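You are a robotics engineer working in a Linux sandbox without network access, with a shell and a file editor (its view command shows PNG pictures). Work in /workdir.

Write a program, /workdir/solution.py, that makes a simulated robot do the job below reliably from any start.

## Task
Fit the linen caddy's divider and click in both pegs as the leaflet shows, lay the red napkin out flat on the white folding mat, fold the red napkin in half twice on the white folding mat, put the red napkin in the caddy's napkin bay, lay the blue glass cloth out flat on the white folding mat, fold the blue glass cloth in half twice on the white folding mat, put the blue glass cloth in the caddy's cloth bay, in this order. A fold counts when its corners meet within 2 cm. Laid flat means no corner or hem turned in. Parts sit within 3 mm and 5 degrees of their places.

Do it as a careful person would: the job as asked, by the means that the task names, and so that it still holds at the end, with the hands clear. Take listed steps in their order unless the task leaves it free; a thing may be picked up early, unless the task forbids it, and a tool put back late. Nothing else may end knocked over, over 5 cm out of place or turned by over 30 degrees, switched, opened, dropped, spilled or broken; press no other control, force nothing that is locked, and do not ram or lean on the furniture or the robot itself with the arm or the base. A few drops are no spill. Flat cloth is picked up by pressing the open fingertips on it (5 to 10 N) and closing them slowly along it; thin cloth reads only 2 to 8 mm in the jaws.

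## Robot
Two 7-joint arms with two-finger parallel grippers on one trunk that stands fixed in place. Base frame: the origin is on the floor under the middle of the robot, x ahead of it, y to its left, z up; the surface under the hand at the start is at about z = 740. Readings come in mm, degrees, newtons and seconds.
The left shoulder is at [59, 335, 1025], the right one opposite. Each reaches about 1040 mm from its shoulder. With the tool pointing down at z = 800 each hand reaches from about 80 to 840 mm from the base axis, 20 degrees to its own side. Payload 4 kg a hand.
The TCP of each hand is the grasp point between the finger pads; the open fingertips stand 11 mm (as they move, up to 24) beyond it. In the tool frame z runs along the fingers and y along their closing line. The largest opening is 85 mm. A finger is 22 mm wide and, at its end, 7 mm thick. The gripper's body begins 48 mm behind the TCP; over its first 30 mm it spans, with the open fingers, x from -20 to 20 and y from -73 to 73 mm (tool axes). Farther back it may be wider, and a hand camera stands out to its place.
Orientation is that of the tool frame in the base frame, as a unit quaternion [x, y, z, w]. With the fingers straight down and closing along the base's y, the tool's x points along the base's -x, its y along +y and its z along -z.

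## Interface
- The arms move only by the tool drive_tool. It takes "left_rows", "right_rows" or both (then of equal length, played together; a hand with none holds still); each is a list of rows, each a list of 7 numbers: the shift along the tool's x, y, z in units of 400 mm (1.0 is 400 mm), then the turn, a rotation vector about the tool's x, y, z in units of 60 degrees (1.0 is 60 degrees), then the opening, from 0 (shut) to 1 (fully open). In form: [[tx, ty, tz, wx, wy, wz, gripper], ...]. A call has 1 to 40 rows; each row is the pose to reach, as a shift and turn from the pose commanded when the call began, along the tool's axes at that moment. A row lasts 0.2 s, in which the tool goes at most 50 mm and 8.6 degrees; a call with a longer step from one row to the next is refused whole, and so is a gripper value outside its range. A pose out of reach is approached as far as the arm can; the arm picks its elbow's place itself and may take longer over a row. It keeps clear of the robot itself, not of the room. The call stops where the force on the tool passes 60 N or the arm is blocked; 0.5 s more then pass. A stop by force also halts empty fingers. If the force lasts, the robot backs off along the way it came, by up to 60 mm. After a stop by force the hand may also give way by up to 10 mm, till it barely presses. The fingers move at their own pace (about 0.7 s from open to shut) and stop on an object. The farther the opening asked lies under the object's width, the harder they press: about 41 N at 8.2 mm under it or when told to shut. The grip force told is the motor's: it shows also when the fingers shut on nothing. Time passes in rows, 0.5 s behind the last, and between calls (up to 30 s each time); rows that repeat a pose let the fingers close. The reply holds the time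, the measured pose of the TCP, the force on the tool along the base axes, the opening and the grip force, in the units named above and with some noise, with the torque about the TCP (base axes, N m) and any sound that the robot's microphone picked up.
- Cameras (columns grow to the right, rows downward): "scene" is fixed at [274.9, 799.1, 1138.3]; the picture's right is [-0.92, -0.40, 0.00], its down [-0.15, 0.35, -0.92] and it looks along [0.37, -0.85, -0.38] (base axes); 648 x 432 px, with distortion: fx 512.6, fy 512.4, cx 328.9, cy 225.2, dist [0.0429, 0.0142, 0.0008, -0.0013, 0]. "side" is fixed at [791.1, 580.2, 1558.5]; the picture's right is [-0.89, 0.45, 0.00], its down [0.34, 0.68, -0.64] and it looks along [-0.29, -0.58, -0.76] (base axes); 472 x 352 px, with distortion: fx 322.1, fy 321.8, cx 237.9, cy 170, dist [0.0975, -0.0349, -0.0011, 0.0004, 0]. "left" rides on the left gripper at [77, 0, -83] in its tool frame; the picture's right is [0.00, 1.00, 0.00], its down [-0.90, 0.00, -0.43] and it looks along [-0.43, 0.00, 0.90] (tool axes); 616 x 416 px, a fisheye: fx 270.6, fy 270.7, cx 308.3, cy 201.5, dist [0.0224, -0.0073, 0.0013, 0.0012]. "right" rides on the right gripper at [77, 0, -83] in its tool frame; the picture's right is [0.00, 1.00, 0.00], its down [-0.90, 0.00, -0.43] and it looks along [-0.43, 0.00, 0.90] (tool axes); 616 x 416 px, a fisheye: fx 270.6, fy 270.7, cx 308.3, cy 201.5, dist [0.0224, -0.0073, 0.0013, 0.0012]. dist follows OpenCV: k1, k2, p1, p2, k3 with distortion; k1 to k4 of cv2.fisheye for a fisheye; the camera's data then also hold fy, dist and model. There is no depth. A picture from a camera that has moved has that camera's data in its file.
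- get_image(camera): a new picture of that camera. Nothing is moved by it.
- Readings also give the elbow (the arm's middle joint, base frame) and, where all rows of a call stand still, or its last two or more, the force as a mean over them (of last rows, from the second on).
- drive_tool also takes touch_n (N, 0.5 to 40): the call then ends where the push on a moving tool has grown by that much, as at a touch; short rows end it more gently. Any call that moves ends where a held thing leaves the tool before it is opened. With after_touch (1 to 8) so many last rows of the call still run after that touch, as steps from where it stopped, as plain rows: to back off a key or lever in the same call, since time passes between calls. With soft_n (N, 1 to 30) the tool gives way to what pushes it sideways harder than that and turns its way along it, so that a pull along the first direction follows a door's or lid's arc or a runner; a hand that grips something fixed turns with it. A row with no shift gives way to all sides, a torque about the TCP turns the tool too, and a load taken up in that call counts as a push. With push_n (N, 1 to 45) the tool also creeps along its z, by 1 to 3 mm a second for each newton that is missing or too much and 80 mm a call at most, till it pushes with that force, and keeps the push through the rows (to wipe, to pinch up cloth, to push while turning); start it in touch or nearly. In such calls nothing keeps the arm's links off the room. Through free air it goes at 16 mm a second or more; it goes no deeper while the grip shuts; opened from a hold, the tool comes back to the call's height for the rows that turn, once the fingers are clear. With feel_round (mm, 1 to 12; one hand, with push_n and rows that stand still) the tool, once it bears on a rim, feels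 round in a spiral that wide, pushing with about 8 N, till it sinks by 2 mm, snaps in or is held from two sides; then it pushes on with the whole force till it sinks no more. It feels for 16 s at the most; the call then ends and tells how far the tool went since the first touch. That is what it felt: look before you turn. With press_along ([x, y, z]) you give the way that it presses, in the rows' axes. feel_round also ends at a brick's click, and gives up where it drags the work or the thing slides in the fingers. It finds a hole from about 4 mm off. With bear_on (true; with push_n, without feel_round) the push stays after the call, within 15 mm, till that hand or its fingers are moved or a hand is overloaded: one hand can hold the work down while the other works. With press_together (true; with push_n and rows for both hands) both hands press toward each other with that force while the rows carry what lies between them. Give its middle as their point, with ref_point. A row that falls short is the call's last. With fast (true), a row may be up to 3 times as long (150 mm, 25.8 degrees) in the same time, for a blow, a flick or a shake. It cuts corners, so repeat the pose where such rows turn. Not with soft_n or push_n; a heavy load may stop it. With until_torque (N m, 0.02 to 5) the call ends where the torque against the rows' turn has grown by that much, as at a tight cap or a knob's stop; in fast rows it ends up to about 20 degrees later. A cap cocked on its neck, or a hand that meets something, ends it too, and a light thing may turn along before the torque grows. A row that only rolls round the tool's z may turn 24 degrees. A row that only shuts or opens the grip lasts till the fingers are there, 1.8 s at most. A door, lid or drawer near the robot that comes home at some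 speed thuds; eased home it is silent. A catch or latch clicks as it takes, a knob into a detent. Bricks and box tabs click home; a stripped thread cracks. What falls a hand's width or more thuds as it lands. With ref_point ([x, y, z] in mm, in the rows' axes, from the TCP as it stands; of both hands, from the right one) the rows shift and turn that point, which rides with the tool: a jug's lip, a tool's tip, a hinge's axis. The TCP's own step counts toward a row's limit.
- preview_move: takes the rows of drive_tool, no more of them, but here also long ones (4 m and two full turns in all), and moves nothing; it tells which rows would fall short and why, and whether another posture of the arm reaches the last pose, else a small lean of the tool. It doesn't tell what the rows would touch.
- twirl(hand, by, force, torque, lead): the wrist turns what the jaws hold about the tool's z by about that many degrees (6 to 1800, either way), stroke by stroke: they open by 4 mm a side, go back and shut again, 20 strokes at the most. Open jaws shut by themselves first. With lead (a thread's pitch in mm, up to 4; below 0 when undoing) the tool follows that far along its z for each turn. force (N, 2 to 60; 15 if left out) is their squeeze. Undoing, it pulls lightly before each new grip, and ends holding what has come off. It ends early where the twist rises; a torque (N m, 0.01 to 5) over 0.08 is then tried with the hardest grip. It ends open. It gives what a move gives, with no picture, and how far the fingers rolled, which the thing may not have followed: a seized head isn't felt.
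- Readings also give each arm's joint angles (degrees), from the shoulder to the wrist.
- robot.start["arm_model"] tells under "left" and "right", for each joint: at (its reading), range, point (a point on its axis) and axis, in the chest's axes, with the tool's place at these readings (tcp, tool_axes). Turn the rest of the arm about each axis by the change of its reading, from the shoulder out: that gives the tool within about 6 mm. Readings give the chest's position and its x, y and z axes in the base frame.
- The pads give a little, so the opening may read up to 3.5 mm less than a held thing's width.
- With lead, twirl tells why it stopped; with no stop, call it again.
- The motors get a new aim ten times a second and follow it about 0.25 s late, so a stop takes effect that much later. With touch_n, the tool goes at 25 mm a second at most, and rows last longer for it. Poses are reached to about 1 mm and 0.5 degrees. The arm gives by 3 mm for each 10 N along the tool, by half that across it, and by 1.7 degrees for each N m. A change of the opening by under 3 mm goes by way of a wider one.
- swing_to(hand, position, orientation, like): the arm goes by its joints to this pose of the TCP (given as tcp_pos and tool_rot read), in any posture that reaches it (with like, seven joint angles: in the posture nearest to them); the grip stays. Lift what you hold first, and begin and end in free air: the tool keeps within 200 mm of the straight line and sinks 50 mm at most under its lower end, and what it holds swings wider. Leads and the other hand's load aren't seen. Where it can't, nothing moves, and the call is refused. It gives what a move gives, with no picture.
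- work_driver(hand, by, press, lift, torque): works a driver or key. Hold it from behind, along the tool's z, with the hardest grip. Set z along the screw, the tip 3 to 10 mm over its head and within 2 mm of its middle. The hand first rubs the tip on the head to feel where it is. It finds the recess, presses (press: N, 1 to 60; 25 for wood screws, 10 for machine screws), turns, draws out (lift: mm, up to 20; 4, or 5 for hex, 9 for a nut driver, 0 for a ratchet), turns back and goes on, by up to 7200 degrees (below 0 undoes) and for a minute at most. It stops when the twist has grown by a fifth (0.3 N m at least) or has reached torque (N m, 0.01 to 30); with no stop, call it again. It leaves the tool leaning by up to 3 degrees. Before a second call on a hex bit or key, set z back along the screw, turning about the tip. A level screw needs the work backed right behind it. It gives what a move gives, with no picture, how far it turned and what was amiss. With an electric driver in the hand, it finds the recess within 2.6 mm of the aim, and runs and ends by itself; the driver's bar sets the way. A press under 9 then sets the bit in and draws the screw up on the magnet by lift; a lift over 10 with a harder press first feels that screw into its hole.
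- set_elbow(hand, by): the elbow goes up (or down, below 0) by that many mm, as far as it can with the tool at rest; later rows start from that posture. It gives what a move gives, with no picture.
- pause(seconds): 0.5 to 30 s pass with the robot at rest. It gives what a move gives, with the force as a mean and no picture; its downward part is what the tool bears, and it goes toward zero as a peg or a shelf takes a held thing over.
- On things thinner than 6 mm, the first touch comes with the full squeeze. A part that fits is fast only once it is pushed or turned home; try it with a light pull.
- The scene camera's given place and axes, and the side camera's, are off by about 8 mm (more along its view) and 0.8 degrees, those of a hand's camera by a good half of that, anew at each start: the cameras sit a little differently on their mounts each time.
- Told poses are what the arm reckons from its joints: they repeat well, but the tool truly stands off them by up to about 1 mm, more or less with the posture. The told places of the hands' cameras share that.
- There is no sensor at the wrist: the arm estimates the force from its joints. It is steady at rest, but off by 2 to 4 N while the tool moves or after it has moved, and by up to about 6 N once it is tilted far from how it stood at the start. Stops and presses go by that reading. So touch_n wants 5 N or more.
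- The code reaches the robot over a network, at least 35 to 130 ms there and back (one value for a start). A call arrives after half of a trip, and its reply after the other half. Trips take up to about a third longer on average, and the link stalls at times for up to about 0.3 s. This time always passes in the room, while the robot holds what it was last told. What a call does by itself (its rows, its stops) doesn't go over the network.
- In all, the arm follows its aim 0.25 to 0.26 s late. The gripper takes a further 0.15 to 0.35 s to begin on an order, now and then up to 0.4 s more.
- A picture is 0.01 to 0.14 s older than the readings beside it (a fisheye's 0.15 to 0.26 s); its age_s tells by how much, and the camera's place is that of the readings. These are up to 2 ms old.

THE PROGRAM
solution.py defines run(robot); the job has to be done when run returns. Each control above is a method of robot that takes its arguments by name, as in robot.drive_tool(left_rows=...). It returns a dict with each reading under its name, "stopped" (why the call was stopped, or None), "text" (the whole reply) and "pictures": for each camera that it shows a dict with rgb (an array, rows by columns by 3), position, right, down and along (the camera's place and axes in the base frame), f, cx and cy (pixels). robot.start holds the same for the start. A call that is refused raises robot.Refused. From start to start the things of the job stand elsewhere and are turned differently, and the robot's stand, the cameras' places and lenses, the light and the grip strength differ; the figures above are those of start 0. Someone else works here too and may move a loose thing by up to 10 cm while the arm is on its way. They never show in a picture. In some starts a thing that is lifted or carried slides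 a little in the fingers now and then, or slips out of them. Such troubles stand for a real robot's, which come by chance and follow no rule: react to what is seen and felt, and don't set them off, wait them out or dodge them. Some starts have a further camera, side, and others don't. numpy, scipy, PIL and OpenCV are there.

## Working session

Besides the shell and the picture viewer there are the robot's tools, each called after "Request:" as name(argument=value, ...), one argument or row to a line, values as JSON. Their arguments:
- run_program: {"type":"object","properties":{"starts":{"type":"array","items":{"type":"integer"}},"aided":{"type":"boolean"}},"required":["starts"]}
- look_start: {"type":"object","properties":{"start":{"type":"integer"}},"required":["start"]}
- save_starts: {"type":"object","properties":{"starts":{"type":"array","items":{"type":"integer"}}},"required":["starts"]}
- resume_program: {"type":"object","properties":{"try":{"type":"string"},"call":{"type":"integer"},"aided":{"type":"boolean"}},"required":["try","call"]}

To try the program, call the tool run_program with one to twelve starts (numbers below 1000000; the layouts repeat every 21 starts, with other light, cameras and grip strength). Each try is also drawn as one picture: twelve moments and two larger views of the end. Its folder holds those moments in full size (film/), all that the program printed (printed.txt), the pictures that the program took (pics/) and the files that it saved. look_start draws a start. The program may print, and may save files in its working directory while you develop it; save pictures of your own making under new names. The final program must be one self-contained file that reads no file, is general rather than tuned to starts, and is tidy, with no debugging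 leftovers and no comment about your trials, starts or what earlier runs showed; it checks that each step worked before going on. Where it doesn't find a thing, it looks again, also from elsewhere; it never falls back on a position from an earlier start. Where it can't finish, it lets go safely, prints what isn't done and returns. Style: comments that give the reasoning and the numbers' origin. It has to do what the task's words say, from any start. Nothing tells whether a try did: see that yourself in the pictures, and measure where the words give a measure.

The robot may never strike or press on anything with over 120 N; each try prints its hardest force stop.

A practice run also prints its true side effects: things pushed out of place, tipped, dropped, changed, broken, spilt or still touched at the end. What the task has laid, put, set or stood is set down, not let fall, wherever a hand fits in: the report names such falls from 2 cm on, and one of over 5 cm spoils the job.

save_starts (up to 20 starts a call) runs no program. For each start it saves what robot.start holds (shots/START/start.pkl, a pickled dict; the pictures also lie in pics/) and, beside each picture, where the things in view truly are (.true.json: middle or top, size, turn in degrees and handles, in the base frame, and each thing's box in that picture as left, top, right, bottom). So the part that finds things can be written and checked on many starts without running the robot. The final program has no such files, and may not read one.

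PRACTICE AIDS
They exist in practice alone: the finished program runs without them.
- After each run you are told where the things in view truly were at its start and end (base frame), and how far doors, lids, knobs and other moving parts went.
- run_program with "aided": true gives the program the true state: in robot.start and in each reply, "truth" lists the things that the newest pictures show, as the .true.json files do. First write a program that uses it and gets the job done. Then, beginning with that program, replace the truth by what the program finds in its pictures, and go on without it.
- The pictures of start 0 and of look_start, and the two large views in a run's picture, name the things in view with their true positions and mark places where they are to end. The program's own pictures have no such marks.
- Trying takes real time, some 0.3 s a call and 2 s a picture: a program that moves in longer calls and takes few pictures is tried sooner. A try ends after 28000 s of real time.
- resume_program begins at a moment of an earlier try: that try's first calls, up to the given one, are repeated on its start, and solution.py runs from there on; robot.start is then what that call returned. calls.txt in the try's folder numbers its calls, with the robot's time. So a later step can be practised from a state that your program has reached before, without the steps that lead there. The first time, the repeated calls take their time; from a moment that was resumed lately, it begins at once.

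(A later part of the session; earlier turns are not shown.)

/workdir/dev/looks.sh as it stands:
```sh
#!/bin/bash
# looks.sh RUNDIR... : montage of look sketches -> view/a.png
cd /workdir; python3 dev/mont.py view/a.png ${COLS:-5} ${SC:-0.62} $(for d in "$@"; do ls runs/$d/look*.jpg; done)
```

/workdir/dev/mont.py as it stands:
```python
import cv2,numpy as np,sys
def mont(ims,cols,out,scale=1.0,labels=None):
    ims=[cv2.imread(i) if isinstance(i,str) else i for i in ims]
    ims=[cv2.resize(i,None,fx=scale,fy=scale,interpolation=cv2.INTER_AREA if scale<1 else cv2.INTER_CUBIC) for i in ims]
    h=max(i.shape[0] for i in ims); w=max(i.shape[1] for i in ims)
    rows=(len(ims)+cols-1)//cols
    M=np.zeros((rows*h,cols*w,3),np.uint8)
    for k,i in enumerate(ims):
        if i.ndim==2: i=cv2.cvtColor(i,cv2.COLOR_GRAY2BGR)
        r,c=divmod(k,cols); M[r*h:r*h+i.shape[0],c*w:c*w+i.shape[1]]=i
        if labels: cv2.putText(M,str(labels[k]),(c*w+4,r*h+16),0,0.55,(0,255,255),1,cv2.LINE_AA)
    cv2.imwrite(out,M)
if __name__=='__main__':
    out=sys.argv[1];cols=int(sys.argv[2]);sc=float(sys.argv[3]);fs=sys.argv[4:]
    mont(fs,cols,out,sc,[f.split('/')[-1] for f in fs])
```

Request:
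resume_program(
  try="029_start2",
  call=121,
  aided=true,
)

```text
start 2: the program crashed; ended at 358 s after 31 calls; force stops 0; side effects: linen caddy is still touched; table napkin is still touched; picture: runs/031_start2/film.png
truly, at the start (base frame, mm): caddy divider middle [738.0, -37.0, 779.0], turned -89.0 degrees; red marker peg middle [790.0, 111.0, 754.0], turned -141.0 degrees; blue marker peg middle [710.0, 88.0, 754.0], turned 102.0 degrees; red napkin middle [448.0, -328.0, 759.0], its own corners [[470.0, -340.0, 741.0], [372.0, -248.0, 741.0], [367.0, -292.0, 741.0], [442.0, -377.0, 741.0]], 25% lying open; white folding mat top [497.0, -35.0, 742.0], turned 90.0 degrees; caddy's napkin bay top [439.0, 253.0, 744.0], turned 90.0 degrees; blue glass cloth middle [591.0, -462.0, 762.0], its own corners [[521.0, -461.0, 743.0], [560.0, -524.0, 741.0], [642.0, -514.0, 741.0], [577.0, -440.0, 741.0]], 23% lying open; caddy's cloth bay top [635.0, 253.0, 744.0], turned 90.0 degrees; descaler carton middle [439.0, 540.0, 749.0], turned -4.0 degrees; brown mailer right inner wall middle [462.0, 652.0, 741.0], turned to 0.0 degrees (shut 90.0, open 0.0); brown mailer right wall top middle [462.0, 689.0, 741.0], turned to 0.0 degrees (shut 90.0, open 0.0); test strip case middle [564.0, 545.0, 748.0], turned 5.0 degrees; brown mailer right outer wall middle [462.0, 727.0, 741.0], turned to -0.0 degrees (shut 90.0, open 0.0); brown mailer right front ear middle [375.0, 741.0, 741.0], turned to -0.0 degrees (shut 90.0, open 0.0); brown mailer right back ear middle [549.0, 741.0, 741.0], turned to 0.0 degrees (shut 90.0, open 0.0); brown mailer right lid wing middle [637.0, 747.0, 741.0], turned to 0.0 degrees (shut 90.0, open 0.0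)
truly, at the end (base frame, mm): caddy divider middle [538.0, 253.0, 769.0], turned -90.0 degrees; red marker peg middle [437.0, 364.0, 786.0], turned -166.0 degrees; blue marker peg middle [637.0, 364.0, 786.0], turned 176.0 degrees; red napkin middle [436.0, 254.0, 760.0], its own corners [[372.0, 222.0, 779.0], [395.0, 205.0, 770.0], [392.0, 195.0, 782.0], [514.0, 332.0, 747.0]], 25% lying open; white folding mat top [497.0, -35.0, 742.0], turned 90.0 degrees; caddy's napkin bay top [439.0, 253.0, 744.0], turned 90.0 degrees; blue glass cloth middle [591.0, -462.0, 762.0], its own corners [[521.0, -461.0, 743.0], [560.0, -524.0, 741.0], [642.0, -514.0, 741.0], [577.0, -440.0, 741.0]], 23% lying open; caddy's cloth bay top [635.0, 253.0, 744.0], turned 90.0 degrees; linen caddy middle [537.0, 265.0, 760.0], turned 0.0 degrees; descaler carton middle [439.0, 540.0, 749.0], turned -4.0 degrees; test strip case middle [564.0, 545.0, 748.0], turned 5.0 degrees; brown mailer right inner wall middle [462.0, 652.0, 741.0], turned to 0.0 degrees (shut 90.0, open 0.0); brown mailer right wall top middle [462.0, 689.0, 741.0], turned to 0.0 degrees (shut 90.0, open 0.0); parts holder middle [718.0, -37.0, 754.0], turned -89.0 degrees; brown mailer right outer wall middle [462.0, 727.0, 741.0], turned to -0.0 degrees (shut 90.0, open 0.0); brown mailer right front ear middle [375.0, 741.0, 741.0], turned to -0.0 degrees (shut 90.0, open 0.0)
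truly, parts that move: brown mailer right inner wall turns from 90 (shut) to 0 (open) degrees: 0 at the start, 0 to 0 on the way, 0 at the end; brown mailer right wall top turns from 90 (shut) to 0 (open) degrees: 0 at the start, 0 to 0 on the way, 0 at the end; brown mailer right outer wall turns from 90 (shut) to 0 (open) degrees: -0 at the start, -0 to -0 on the way, -0 at the end; brown mailer right front ear turns from 90 (shut) to 0 (open) degrees: -0 at the start, -0 to -0 on the way, -0 at the end; brown mailer right back ear turns from 90 (shut) to 0 (open) degrees: 0 at the start, 0 to 0 on the way, 0 at the end; brown mailer right lid wing turns from 90 (shut) to 0 (open) degrees: 0 at the start, 0 to 0 on the way, 0 at the end
Traceback (most recent call last):
  File "solution.py", line 1657, in run
    stow(bench,colour,o,w); joints(bench); see_cloth(bench,colour,bench.caddy.bay(colour)); bot.picture('scene'); checkpoint(bench,'end')
    ~~~~^^^^^^^^^^^^^^^^^^
  File "solution.py", line 1538, in stow
    release(bench, {h: way for h in HANDS})
    ~~~~~~~^^^^^^^^^^^^^^^^^^^^^^^^^^^^^^^^
  File "solution.py", line 1233, in release
    bot.go({h: [(starts[h] + WIPE * way + rise * UP, None, None) for rise in (0, 30)] for h, way in ways.items()}, step=12)
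    ~~~~~~^^^^^^^^^^^^^^^^^^^^^^^^^^^^^^^^^^^^^^^^^^^^^^^^^^^^^^^^^^^^^^^^^^^^^^^^^^^^^^^^^^^^^^^^^^^^^^^^^^^^^^^^^^^^^^^^^
  File "solution.py", line 337, in go
    raise Setback('a pose is out of reach')
<run_path>.Setback: a pose is out of reach
```

```bash
cd /workdir; cat runs/031_start2/log.txt | cut -c1-200; COLS=4 SC=0.8 dev/looks.sh 031_start2
```

```text
   q  {'l': [-44, 5, -14, 105, 0, 60, 10], 'r': [63, 44, 8, 90, -7, 46, -3]}
LOOK 1 red area 0.97 box [295.7 302.5] whole True
  TRUTH  t=291 [[141, 160, 1], [-149, 135, 15], [-149, -136, 11], [145, -128, 4]] open 0.95 top 16 d [292, 272, 295, 289, 415, 396]
   q  {'l': [-44, 5, -13, 106, -1, 60, 12], 'r': [47, 14, 17, 98, -6, 53, 6]}
  fold options [(4.0, 3, ['left', 'right']), (8.0, 180, ['right', 'left'])]
  pinched {'l': (1.8, 6, 5), 'r': (1.8, 4, 6)} None
  TRUTH pinched t=300 [[141, 160, 1], [-135, 122, 18], [-124, -134, 12], [145, -128, 4]] open 0.88 top 25 d [280, 257, 270, 289, 397, 377]
  TRUTH over t=304 [[141, 161, 1], [92, 135, 31], [128, -122, 20], [145, -128, 9]] open 0.44 top 31 d [63, 260, 21, 290, 284, 270]
   q  {'l': [13, 76, -40, 24, 28, 96, 61], 'r': [24, 71, 30, 32, -30, 95, -99]}
LOOK 2 red area 0.49 box [152.6 304.3] whole True
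  TRUTH  t=315 [[141, 161, 1], [150, 136, 1], [162, -114, 6], [146, -129, 1]] open 0.5 top 19 d [26, 251, 22, 291, 276, 266]
   q  {'l': [-50, 6, -19, 105, 0, 60, 11], 'r': [40, 14, 7, 99, -2, 52, 2]}
CHECKPOINT once t 314.6 real 76
  fold options [(12.0, -82, ['left']), (0.0, -82, ['right']), (3.0, 98, ['left']), (2.0, 98, ['right'])]
  pinched {'r': (2.4, 4, 6)} None
  TRUTH pinched t=323 [[126, 152, 11], [147, 136, 2], [162, -114, 6], [146, -129, 1]] open 0.47 top 22 d [27, 251, 22, 282, 269, 266]
  TRUTH over t=327 [[117, -68, 24], [125, -112, 2], [163, -117, 7], [146, -129, 2]] open 0.24 top 40 d [49, 38, 21, 71, 69, 27]
   q  {'l': [-50, 6, -19, 105, 0, 60, 11], 'r': [6, 47, -2, 84, -17, 50, 11]}
LOOK 3 red area 0.25 box [156. 150.] whole True
  TRUTH  t=334 [[132, -91, 42], [126, -111, 2], [163, -117, 5], [146, -129, 1]] open 0.26 top 42 d [45, 37, 21, 57, 54, 26]
   q  {'l': [-50, 5, -19, 106, 0, 60, 10], 'r': [29, 24, -1, 84, 1, 57, 0]}
CHECKPOINT twice t 333.8 real 125
  pinched {'l': (3.8, 13, 7), 'r': (7.7, 9, 6)} None
  plan cost 81
  TRUTH above bay t=351 [[-23, 254, 212], [-16, 239, 193], [-15, 233, 190], [17, 369, 65]] open 0.12 top 213 d [25, 6, 187, 191, 31, 185]
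  TRUTH down t=356 [[-110, 255, 39], [-98, 240, 24], [-96, 233, 22], [16, 369, 5]] open 0.22 top 46 d [24, 7, 177, 174, 31, 173]
SHORT ["row 1 (row 1: the arm would meet the robot's body; short by 11.0 mm and 0.0 degrees)"]
```

View /workdir/view/a.png

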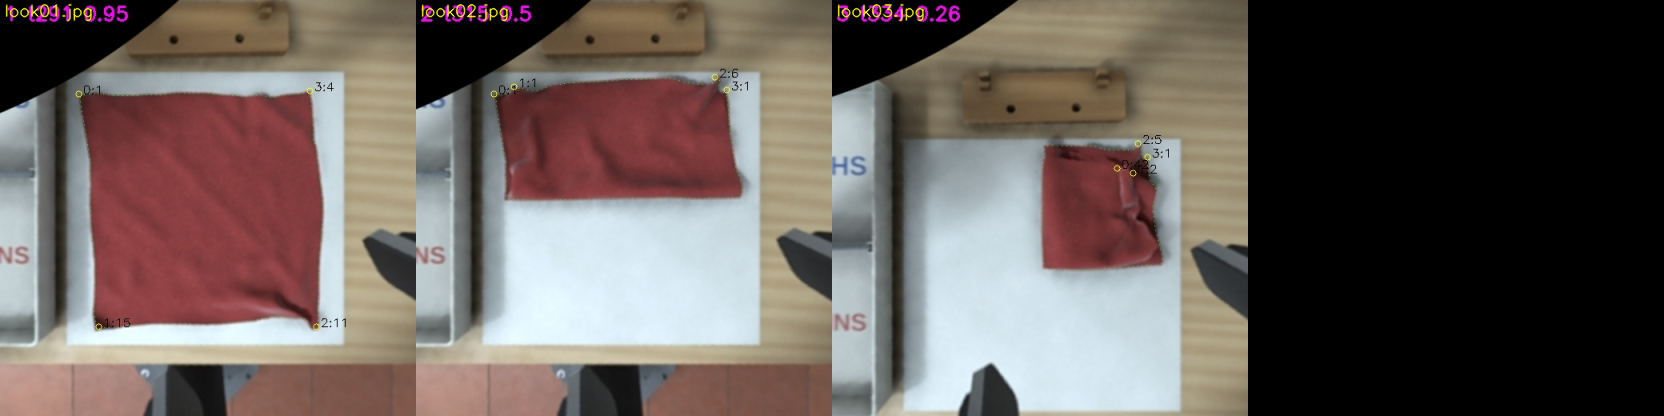

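```bash
cd /workdir; ls; wc -l src/*.py dev/*.py
```

```text
__pycache__
dev
log.txt
pics
runs
shots
solution.py
src
start0
view
   117 src/10_geometry.py
   302 src/20_motion.py
   168 src/30_eyes.py
   183 src/40_find.py
    81 src/50_bench.py
   193 src/60_parts.py
    93 src/70_outline.py
   190 src/75_hands.py
   227 src/80_cloth.py
    91 dev/base.py
    17 dev/cal.py
    22 dev/col.py
     6 dev/crop.py
     4 dev/crops.py
    95 dev/devhead.py
    19 dev/e1.py
     9 dev/e10.py
    11 dev/e11.py
    18 dev/e12.py
    10 dev/e13.py
    10 dev/e14.py
    12 dev/e15.py
    19 dev/e16.py
    17 dev/e17.py
    21 dev/e18.py
    17 dev/e19.py
    12 dev/e2.py
    14 dev/e20.py
    41 dev/e21.py
     7 dev/e22.py
    25 dev/e23.py
    11 dev/e24.py
    27 dev/e25.py
     8 dev/e26.py
    31 dev/e3.py
    11 dev/e4.py
     9 dev/e5.py
    14 dev/e6.py
    21 dev/e7.py
    11 dev/e8.py
    10 dev/e9.py
    34 dev/fake.py
    24 dev/fing.py
    11 dev/k0.py
  1649 dev/lib.py
    10 dev/looks.py
    15 dev/mont.py
    12 dev/ov.py
    44 dev/prim.py
    39 dev/prim2.py
    66 dev/prim3.py
    16 dev/t1.py
    15 dev/t2.py
    21 dev/tf.py
    13 dev/tf2.py
    13 dev/truths.py
  4186 total
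```

```bash
cd /workdir; cat src/10_geometry.py src/20_motion.py
```

```text
import collections
import itertools

import numpy as np
import cv2
from scipy import ndimage, optimize
from scipy.spatial.transform import Rotation

HANDS = ('left', 'right')
UP = np.array([0.0, 0.0, 1.0])


# ---------------------------------------------------------------- geometry

def unit(v):
    v = np.asarray(v, float)
    return v / (np.linalg.norm(v, axis=-1, keepdims=True) + 1e-12)


def heading(degrees):
    """Level unit vector; 0 is straight ahead, 90 is the robot's left."""
    return np.array([np.cos(np.radians(degrees)), np.sin(np.radians(degrees)), 0.0])


def bearing(v):
    return float(np.degrees(np.arctan2(v[1], v[0])))


def wrap(degrees, period=360.0):
    return (degrees + period / 2) % period - period / 2


def at(point, z):
    return np.array([point[0], point[1], z], float)


def grid(*values):
    return np.stack(np.meshgrid(*values, indexing='ij'), -1).reshape(-1, len(values)).astype(float)


def length(v):
    return np.linalg.norm(v, axis=-1)


def angle(a, b):
    return np.degrees(np.arccos(np.clip((unit(a) * unit(b)).sum(-1), -1, 1)))


def turn(axis, degrees):
    return Rotation.from_rotvec(unit(axis) * np.radians(degrees)[..., None]).as_matrix()


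def tool(yaw, lean=0.0):
    """Tool axes with the fingers down and the camera on the side `yaw`.

    `lean` swings the fingertips toward that side. It turns about the closing line, so both
    fingertips stay at one height."""
    return turn(UP, yaw) @ turn([0, 1, 0], -lean) @ np.diag([1.0, -1.0, -1.0])


def leaning(yaw, lean):
    """Like tool(), with the fingertips swung along a level vector whose length is in degrees."""
    return Rotation.from_rotvec(np.radians(np.cross(lean, UP))).as_matrix() @ tool(yaw)


def yaw_and_lean(axes):
    """The inverse of leaning()."""
    level = at(axes[:, 2], 0)
    lean = unit(level) * np.degrees(np.arctan2(np.linalg.norm(level), -axes[2, 2]))
    return bearing(Rotation.from_rotvec(np.radians(np.cross(UP, lean))).apply(axes[:, 0])), lean


def project(cam, points):
    """Pixels at which a camera shows points of the base frame."""
    d = np.asarray(points, float) - cam['position']
    x, y, z = d @ cam['right'], d @ cam['down'], d @ cam['along']
    k = cam['dist']
    if cam['model'] == 'fisheye':
        r = np.hypot(x, y) + 1e-9
        t = np.arctan2(r, z)
        t2 = t * t
        s = t * (1 + t2 * (k[0] + t2 * (k[1] + t2 * (k[2] + t2 * k[3])))) / r
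        u, v = x * s, y * s
    else:
        z = np.maximum(z, 1e-3)
        x, y = np.clip(x / z, -2, 2), np.clip(y / z, -2, 2)
        r2 = x * x + y * y
        s = 1 + r2 * (k[0] + r2 * (k[1] + r2 * k[4]))
        u = x * s + 2 * k[2] * x * y + k[3] * (r2 + 2 * x * x)
        v = y * s + k[2] * (r2 + 2 * y * y) + 2 * k[3] * x * y
    return np.stack([cam['f'] * u + cam['cx'], cam['fy'] * v + cam['cy']], -1)


def rays(cam, pixels):
    """Unit directions in the base frame along which pixels look."""
    pixels = np.asarray(pixels, float)
    flat = pixels.reshape(-1, 2)
    x, y = (flat[:, 0] - cam['cx']) / cam['f'], (flat[:, 1] - cam['cy']) / cam['fy']
    k = cam['dist']
    if cam['model'] == 'fisheye':
        r = np.hypot(x, y) + 1e-12
        t = r
        for _ in range(6):
            t2 = t * t
            t = r / (1 + t2 * (k[0] + t2 * (k[1] + t2 * (k[2] + t2 * k[3]))))
        d = np.stack([np.sin(t) * x / r, np.sin(t) * y / r, np.cos(t)], -1)
    else:
        q = cv2.undistortPoints(np.stack([x, y], -1)[:, None], np.eye(3), np.array(k, float))[:, 0]
        d = unit(np.c_[q, np.ones(len(q))])
    return (d @ np.array([cam['right'], cam['down'], cam['along']])).reshape(*pixels.shape[:-1], 3)


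def on_level(cam, pixels, z):
    """Where pixels meet the level plane at height z."""
    d = rays(cam, pixels)
    return cam['position'] + d * ((z - cam['position'][2]) / np.minimum(d[..., 2], -1e-3))[..., None]


# ---------------------------------------------------------------- arms

TIP = 23.5  # the fingertips' distance beyond the TCP at openings up to 40 mm
CAMERA = np.array([77.0, 0.0, -83.0])  # a hand camera's place in its tool frame


class Setback(Exception):
    """A step went wrong; the hands let go, and it is tried again from a new look."""


def clearance(place, axes, opening, obstacles):
    """The least distance from the hand to obstacles, given as (one end, other end, radius, top)."""
    gap = opening / 2
    sections = [(11, gap, TIP), (11, gap + 7, TIP), (11, gap + 8, 10), (12, gap + 10, -5), (18, gap + 22, -20),
                (20, gap + 32, -48), (20, 0, -48), (38, 45, -78), (38, 0, -78)]
    points = np.array([(a * x, b * y, z) for x, y, z in sections for a in (-1, 1) for b in (-1, 1)]
                      + [CAMERA + (x, y, z) for x in (-14, 14) for y in (-20, 20) for z in (-14, 14)])
    points = points @ np.swapaxes(axes, -1, -2) + place[..., None, :]
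    least = np.full(place.shape[:-1], np.inf)
    for one, other, radius, top in obstacles:
        line, offsets = (other - one)[:2], (points - one)[..., :2]
        share = np.clip(offsets @ line / (line @ line + 1e-9), 0, 1)
        beside = length(offsets - share[..., None] * line) - radius
        least = np.minimum(least, np.maximum(beside, points[..., 2] - top).min(-1))
    return least


class ArmModel:
    """The joint chain of robot.start['arm_model'], used to judge reach and to name postures."""

    def __init__(self, model, chest, chest_axes):
        axes = np.array(chest_axes, float).T
        self.points = np.array(model['point']) @ axes.T + chest
        self.axes = unit(np.array(model['axis']) @ axes.T)
        self.rest = np.array(model['at'], float)
        self.limits = np.array(model['range'], float)
        self.tcp = axes @ model['tcp'] + chest
        self.tool = axes @ np.array(model['tool_axes']).T
        self.shoulder = at(self.points[0], self.points[1][2])
        self.upper = np.linalg.norm(self.points[3] - self.points[1])
        self.fore = np.linalg.norm(self.points[5] - self.points[3])
        self.hand = np.linalg.norm(self.tcp - self.points[5])

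    def forward(self, angles):
        """Tool place, tool axes and Jacobian (mm and radians) at these joint angles."""
        rot, shift, points, axes = np.eye(3), np.zeros(3), [], []
        steps = Rotation.from_rotvec(self.axes * np.radians(angles - self.rest)[:, None]).as_matrix()
        for point, axis, step in zip(self.points, self.axes, steps):
            points.append(rot @ point + shift)
            axes.append(rot @ axis)
            shift = shift + rot @ (point - step @ point)
            rot = rot @ step
        tcp = rot @ self.tcp + shift
        return tcp, rot @ self.tool, np.r_[np.cross(axes, tcp - np.array(points)).T, np.array(axes).T]

    def posture(self, place, axes):
        """Elbow-up joint angles for a pose: the posture with the most room to every joint limit."""
        way = bearing(place - self.hand * axes[:, 2] - self.shoulder)
        angles = np.array([way * self.axes[0][2], 40.0, 0.0, 80.0, 0.0, 50.0, 0.0])
        weight = np.array([1, 1, 1, 300, 300, 300.0])
        for _ in range(60):
            tcp, rot, jacobian = self.forward(angles)
            miss = np.r_[place - tcp, Rotation.from_matrix(axes @ rot.T).as_rotvec()] * weight
            if np.linalg.norm(miss) < 0.5:
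                break
            jacobian = jacobian * weight[:, None]
            jacobian[:, 2] = 0  # the upper arm doesn't roll, which keeps the elbow on top
            step = np.degrees(jacobian.T @ np.linalg.solve(jacobian @ jacobian.T + 400 * np.eye(6), miss))
            angles = np.clip(angles + step * min(1, 25 / np.abs(step).max()), *self.limits.T)
        return angles

    def elbow(self, wrist):
        """Where the elbow is when it stays on top."""
        span, line = length(wrist - self.shoulder)[..., None], unit(wrist - self.shoulder)
        along = np.clip((self.upper ** 2 - self.fore ** 2 + span ** 2) / (2 * span), -self.upper, self.upper)
        return self.shoulder + along * line + np.sqrt(self.upper ** 2 - along ** 2) * unit(UP - line[..., 2:] * line)

    def slack(self, place, axes):
        """How comfortably poses are reached, in mm (a degree counts as 3 mm); below 0 they aren't."""
        wrist = place - self.hand * axes[..., 2]
        span, forearm = length(wrist - self.shoulder), wrist - self.elbow(wrist)
        bend, hinge = angle(forearm, axes[..., 2]), np.cross(axes[..., 2], forearm)
        roll, twist = angle(hinge, axes[..., 1]), angle(hinge, np.cross(wrist - self.shoulder, UP))
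        # The elbow's limit of 145 degrees leaves a span of 245 mm, a straight wrist is singular,
        # and the two roll joints end at 175 degrees.
        return np.minimum.reduce([self.upper + self.fore - 10 - span, span - 255, 3 * (112 - bend), 3 * (bend - 12),
                                  3 * (160 - roll), 3 * (120 - twist)])

    def balls(self, place, axes):
        """The arm at a pose as balls (x, y, z, radius): fingers, knuckles, camera, hand and links."""
        hand = np.array([(0, 20, 10, 14), (0, -20, 10, 14), (0, 32, -35, 22), (0, -32, -35, 22), (*CAMERA, 25)]
                        + [(0, 0, -z, 45) for z in range(100, 311, 70)], float)
        hand[:, :3] = hand[:, :3] @ axes.T + place
        elbow = self.elbow(hand[-1, :3])
        links = np.r_[np.linspace(hand[-1, :3], elbow, 6), np.linspace(elbow, self.shoulder, 7)]
        return np.r_[hand, np.insert(links, 3, 48, axis=1)]

    def outward(self, place):
        return unit(at(np.asarray(place) - self.shoulder, 0))

    def unwound(self, yaw, place):
        """A yaw as the last joint has to reach it: its dead zone is with the camera toward the shoulder."""
        way = bearing(self.outward(place))
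        return way + wrap(yaw - way)

    def easy(self, point, yaw, ahead=0.0, liked=0.0):
        """The pose nearest to upright that brings the spot `ahead` of the TCP to a point with room to spare."""
        def pose(lean):
            axes = leaning(yaw, lean * self.outward(point))
            return point - ahead * axes[:, 2], axes
        return pose(max(np.arange(-45, 66, 3.0), key=lambda a: min(self.slack(*pose(a)), 25) - 0.1 * abs(a - liked)))


class Robot:
    """The robot's controls in terms of poses in the base frame; openings are in mm."""

    FULL = 85.0

    def __init__(self, robot):
        self.api = robot
        self.state = dict(robot.start)
        chest = np.array(self.state['chest position'], float)
        self.arm = {h: ArmModel(self.state['arm_model'][h], chest, self.state['chest axes']) for h in HANDS}
        self.asked = {h: min(self.FULL, self.opening(h)) for h in HANDS}

    def place(self, hand):
        return np.array(self.state[hand + '_tcp_pos'], float)

    def axes(self, hand):
        return Rotation.from_quat(self.state[hand + '_tool_rot']).as_matrix()

    def opening(self, hand):
        return float(self.state[hand + '_opening'])

    def force(self, hand):
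        return np.array(self.state[hand + '_contact_force'], float)

    def tips(self, hand):
        return self.place(hand) + TIP * self.axes(hand)[:, 2]

    def gap(self, left, right):
        """The room between the two arms at these poses."""
        a, b = self.arm['left'].balls(*left[:2]), self.arm['right'].balls(*right[:2])
        return (length(a[:, None, :3] - b[:, :3]) - a[:, 3:] - b[:, 3]).min()

    def note(self, reply):
        self.state.update(reply)
        return reply

    def pause(self, seconds):
        return self.note(self.api.pause(seconds=seconds))

    def picture(self, camera):
        return self.note(self.api.get_image(camera=camera))['pictures'][camera]

    def drive(self, paths, **options):
        """Play lists of (place, axes, opening), one row each, for one hand or both together."""
        count = max(len(path) for path in paths.values())
        rows = {}
        for hand, path in paths.items():
            place, axes = self.place(hand), self.axes(hand)
            rows[hand + '_rows'] = [
                [*(axes.T @ (p - place) / 400).tolist(),
                 *(np.degrees(Rotation.from_matrix(axes.T @ r).as_rotvec()) / 60).tolist(),
                 float(np.clip(width / self.FULL, 0, 1))] for p, r, width in (list(path) + [path[-1]] * count)[:count]]
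            self.asked[hand] = path[-1][2]
        reply = self.note(self.api.drive_tool(**rows, **options))
        reply['short'] = any('out of reach' in key for key in reply)
        if reply['short']: print('SHORT', [v for k, v in reply.items() if 'out of reach' in k])  #DEV
        return reply

    def between(self, hand, start, goal, count):
        """Rows from one pose to the next; the yaw goes the way round that the last joint allows."""
        (yaw0, lean0), (yaw1, lean1) = yaw_and_lean(start[1]), yaw_and_lean(goal[1])
        if abs(wrap(yaw1 - yaw0)) < 30:
            yaw1 = yaw0 + wrap(yaw1 - yaw0)
        else:
            yaw0, yaw1 = self.arm[hand].unwound(yaw0, start[0]), self.arm[hand].unwound(yaw1, goal[0])
        return [(start[0] + (goal[0] - start[0]) * s, leaning(yaw0 + (yaw1 - yaw0) * s, lean0 + (lean1 - lean0) * s),
                 goal[2]) for s in np.arange(1, count + 1) / count]

    @staticmethod
    def longest_row(start, rows, step):
        """The longest of these rows as a share of what a row may be (8.6 degrees, less a margin)."""
        return max(max(np.linalg.norm(b[0] - a[0]) / step, np.degrees(Rotation.from_matrix(a[1].T @ b[1]).magnitude()) / 8.2)
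                   for a, b in zip([start] + rows, rows))

    def go(self, ways, step=45.0, rest=0, **options):
        """Move through waypoints (place, axes, opening) on straight lines; None keeps a value.

        Two hands pass their waypoints together. `rest` rows stand still at the end."""
        now = {h: self.pose(h) for h in ways}
        legs = []
        for leg in zip(*ways.values()):
            now = {h: tuple(old if new is None else new for old, new in zip(now[h], point))
                   for h, point in zip(ways, leg)}
            legs.append(now)
        while True:
            now = first = {h: self.pose(h) for h in ways}
            rows = []
            for index, goals in enumerate(legs):
                count = 1
                while True:
                    part = {h: self.between(h, now[h], goals[h], count) for h in ways}
                    excess = max(self.longest_row(now[h], part[h], step) for h in ways)
                    if excess <= 1:
                        break
                    count = int(np.ceil(count * excess))
                rows += [(index, {h: part[h][k] for h in ways}) for k in range(count)]
                now = goals
            rows += rows[-1:] * rest
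            # A call has 40 rows at most, and a turn vector is unique only below 180 degrees.
            count = next((k for k, (_, row) in enumerate(rows[:40]) if any(
                Rotation.from_matrix(first[h][1].T @ row[h][1]).magnitude() > np.radians(170) for h in ways)), 40)
            reply = self.drive({h: [row[h] for _, row in rows[:count]] for h in ways}, **options)
            if reply['stopped'] and ('touch_n' not in options or 'left the tool' in reply['stopped']):
                raise Setback(reply['stopped'])
            if reply['short'] and any(np.linalg.norm(self.place(h) - legs[-1][h][0]) > 6 for h in ways):
                raise Setback('a pose is out of reach')
            if count >= len(rows) or reply['stopped'] or reply['short']:
                return reply
            legs = legs[rows[count][0]:]

    def move(self, hand, place=None, axes=None, opening=None, **options):
        place = None if place is None else np.asarray(place, float)
        return self.go({hand: [(place, axes, opening)]}, **options)

    def pose(self, hand):
        return self.place(hand), self.axes(hand), self.asked[hand]

    def route(self, hand, goal, level):
        """Waypoints up to a level, across and down to a goal, leaned as little as the arm's reach demands."""
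        arm, start = self.arm[hand], self.pose(hand)
        goal = tuple(old if new is None else new for old, new in zip(start, goal))
        first, last = ((at(place, max(place[2], level)), axes, opening) for place, axes, opening in (start, goal))
        leans, points = np.arange(-48, 49, 4.0), []
        for place, axes, opening in [first] + self.between(hand, first, last, 5):
            turned = turn(np.cross(arm.outward(place), UP), leans) @ axes
            points.append((place, turned[np.argmax(np.minimum(arm.slack(place, turned), 4) - 0.2 * np.abs(leans))], opening))
        return points + [goal]

    def travel(self, goals, rest=0, level=880.0):
        """Take hands to poses (place, axes, opening) over the top of everything on the table."""
        routes = {h: self.route(h, goal, level) for h, goal in goals.items()}
        orders = [[tuple(routes)]] + [[HANDS[:1], HANDS[1:]], [HANDS[1:], HANDS[:1]]] * (len(routes) == 2)

        def room(order):
            now, least = {h: self.pose(h) for h in HANDS}, 35
            for hands, k in itertools.product(order, range(7)):
                now.update({h: routes[h][k] for h in hands})
                least = min(least, self.gap(now['left'], now['right']))
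            return least

        try:
            for hands in max(orders, key=room):
                self.go({h: routes[h] for h in hands}, rest=rest)
            return
        except Setback as trouble:
            print('travel:', trouble)  #DEV
            if self.state['stopped']:
                raise
        # The straight way leads past a joint's end or the other arm, so each arm goes by its joints.
        for hand, route in routes.items():
            if not self.swing(hand, at(route[-2][0], max(route[-2][0][2], level + 60)), route[-2][1]):
                raise Setback('the %s arm finds no way' % hand)
        self.go({h: route[-1:] for h, route in routes.items()}, rest=rest)

    def parked(self, hand):
        """A pose out to the hand's own side, clear of everything that the other arm does."""
        side = 1 if hand == 'left' else -1
        return np.array([390.0, side * 520, 1030]), tool(side * 20, 10), None

    def viewing(self, hand, target, height, yaws=None, back=0.0):
        """A pose whose camera looks at a target from `height`, from as little behind it as the arm allows."""
        arm = self.arm[hand]
        way = bearing(arm.outward(target))
        options = []
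        for yaw in way + np.arange(-90, 91, 30) if yaws is None else yaws:
            for behind in back + np.arange(0, 1.1 * height, 20):
                # At a lean of 15 degrees, straight down lies in the middle of the picture's free part.
                axes = tool(yaw, 15 + np.degrees(np.arctan2(behind, height)))
                place = target + height * UP - behind * heading(yaw) - axes @ CAMERA
                options.append((min(arm.slack(place, axes), 20) - 0.05 * behind - 0.02 * abs(wrap(yaw - way)), place, axes))
        return (*max(options, key=lambda option: option[0])[1:], self.FULL)

    def push(self, hand, force, **options):
        """Push straight down from where the hand is."""
        return self.drive({hand: [self.pose(hand)] * 3}, push_n=force,
                          press_along=(self.axes(hand).T @ -UP).tolist(), **options)

    def swing(self, hand, place, axes):
        """Go by the joints into the elbow-up posture; False if the robot finds no way."""
        try:
            self.note(self.api.swing_to(hand=hand, position=[float(v) for v in place],
                                        orientation=Rotation.from_matrix(axes).as_quat().tolist(),
                                        like=self.arm[hand].posture(np.asarray(place, float), axes).tolist()))
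        except self.api.Refused as e:
            print('swing refused', e)  #DEV
            return False
        return True
```

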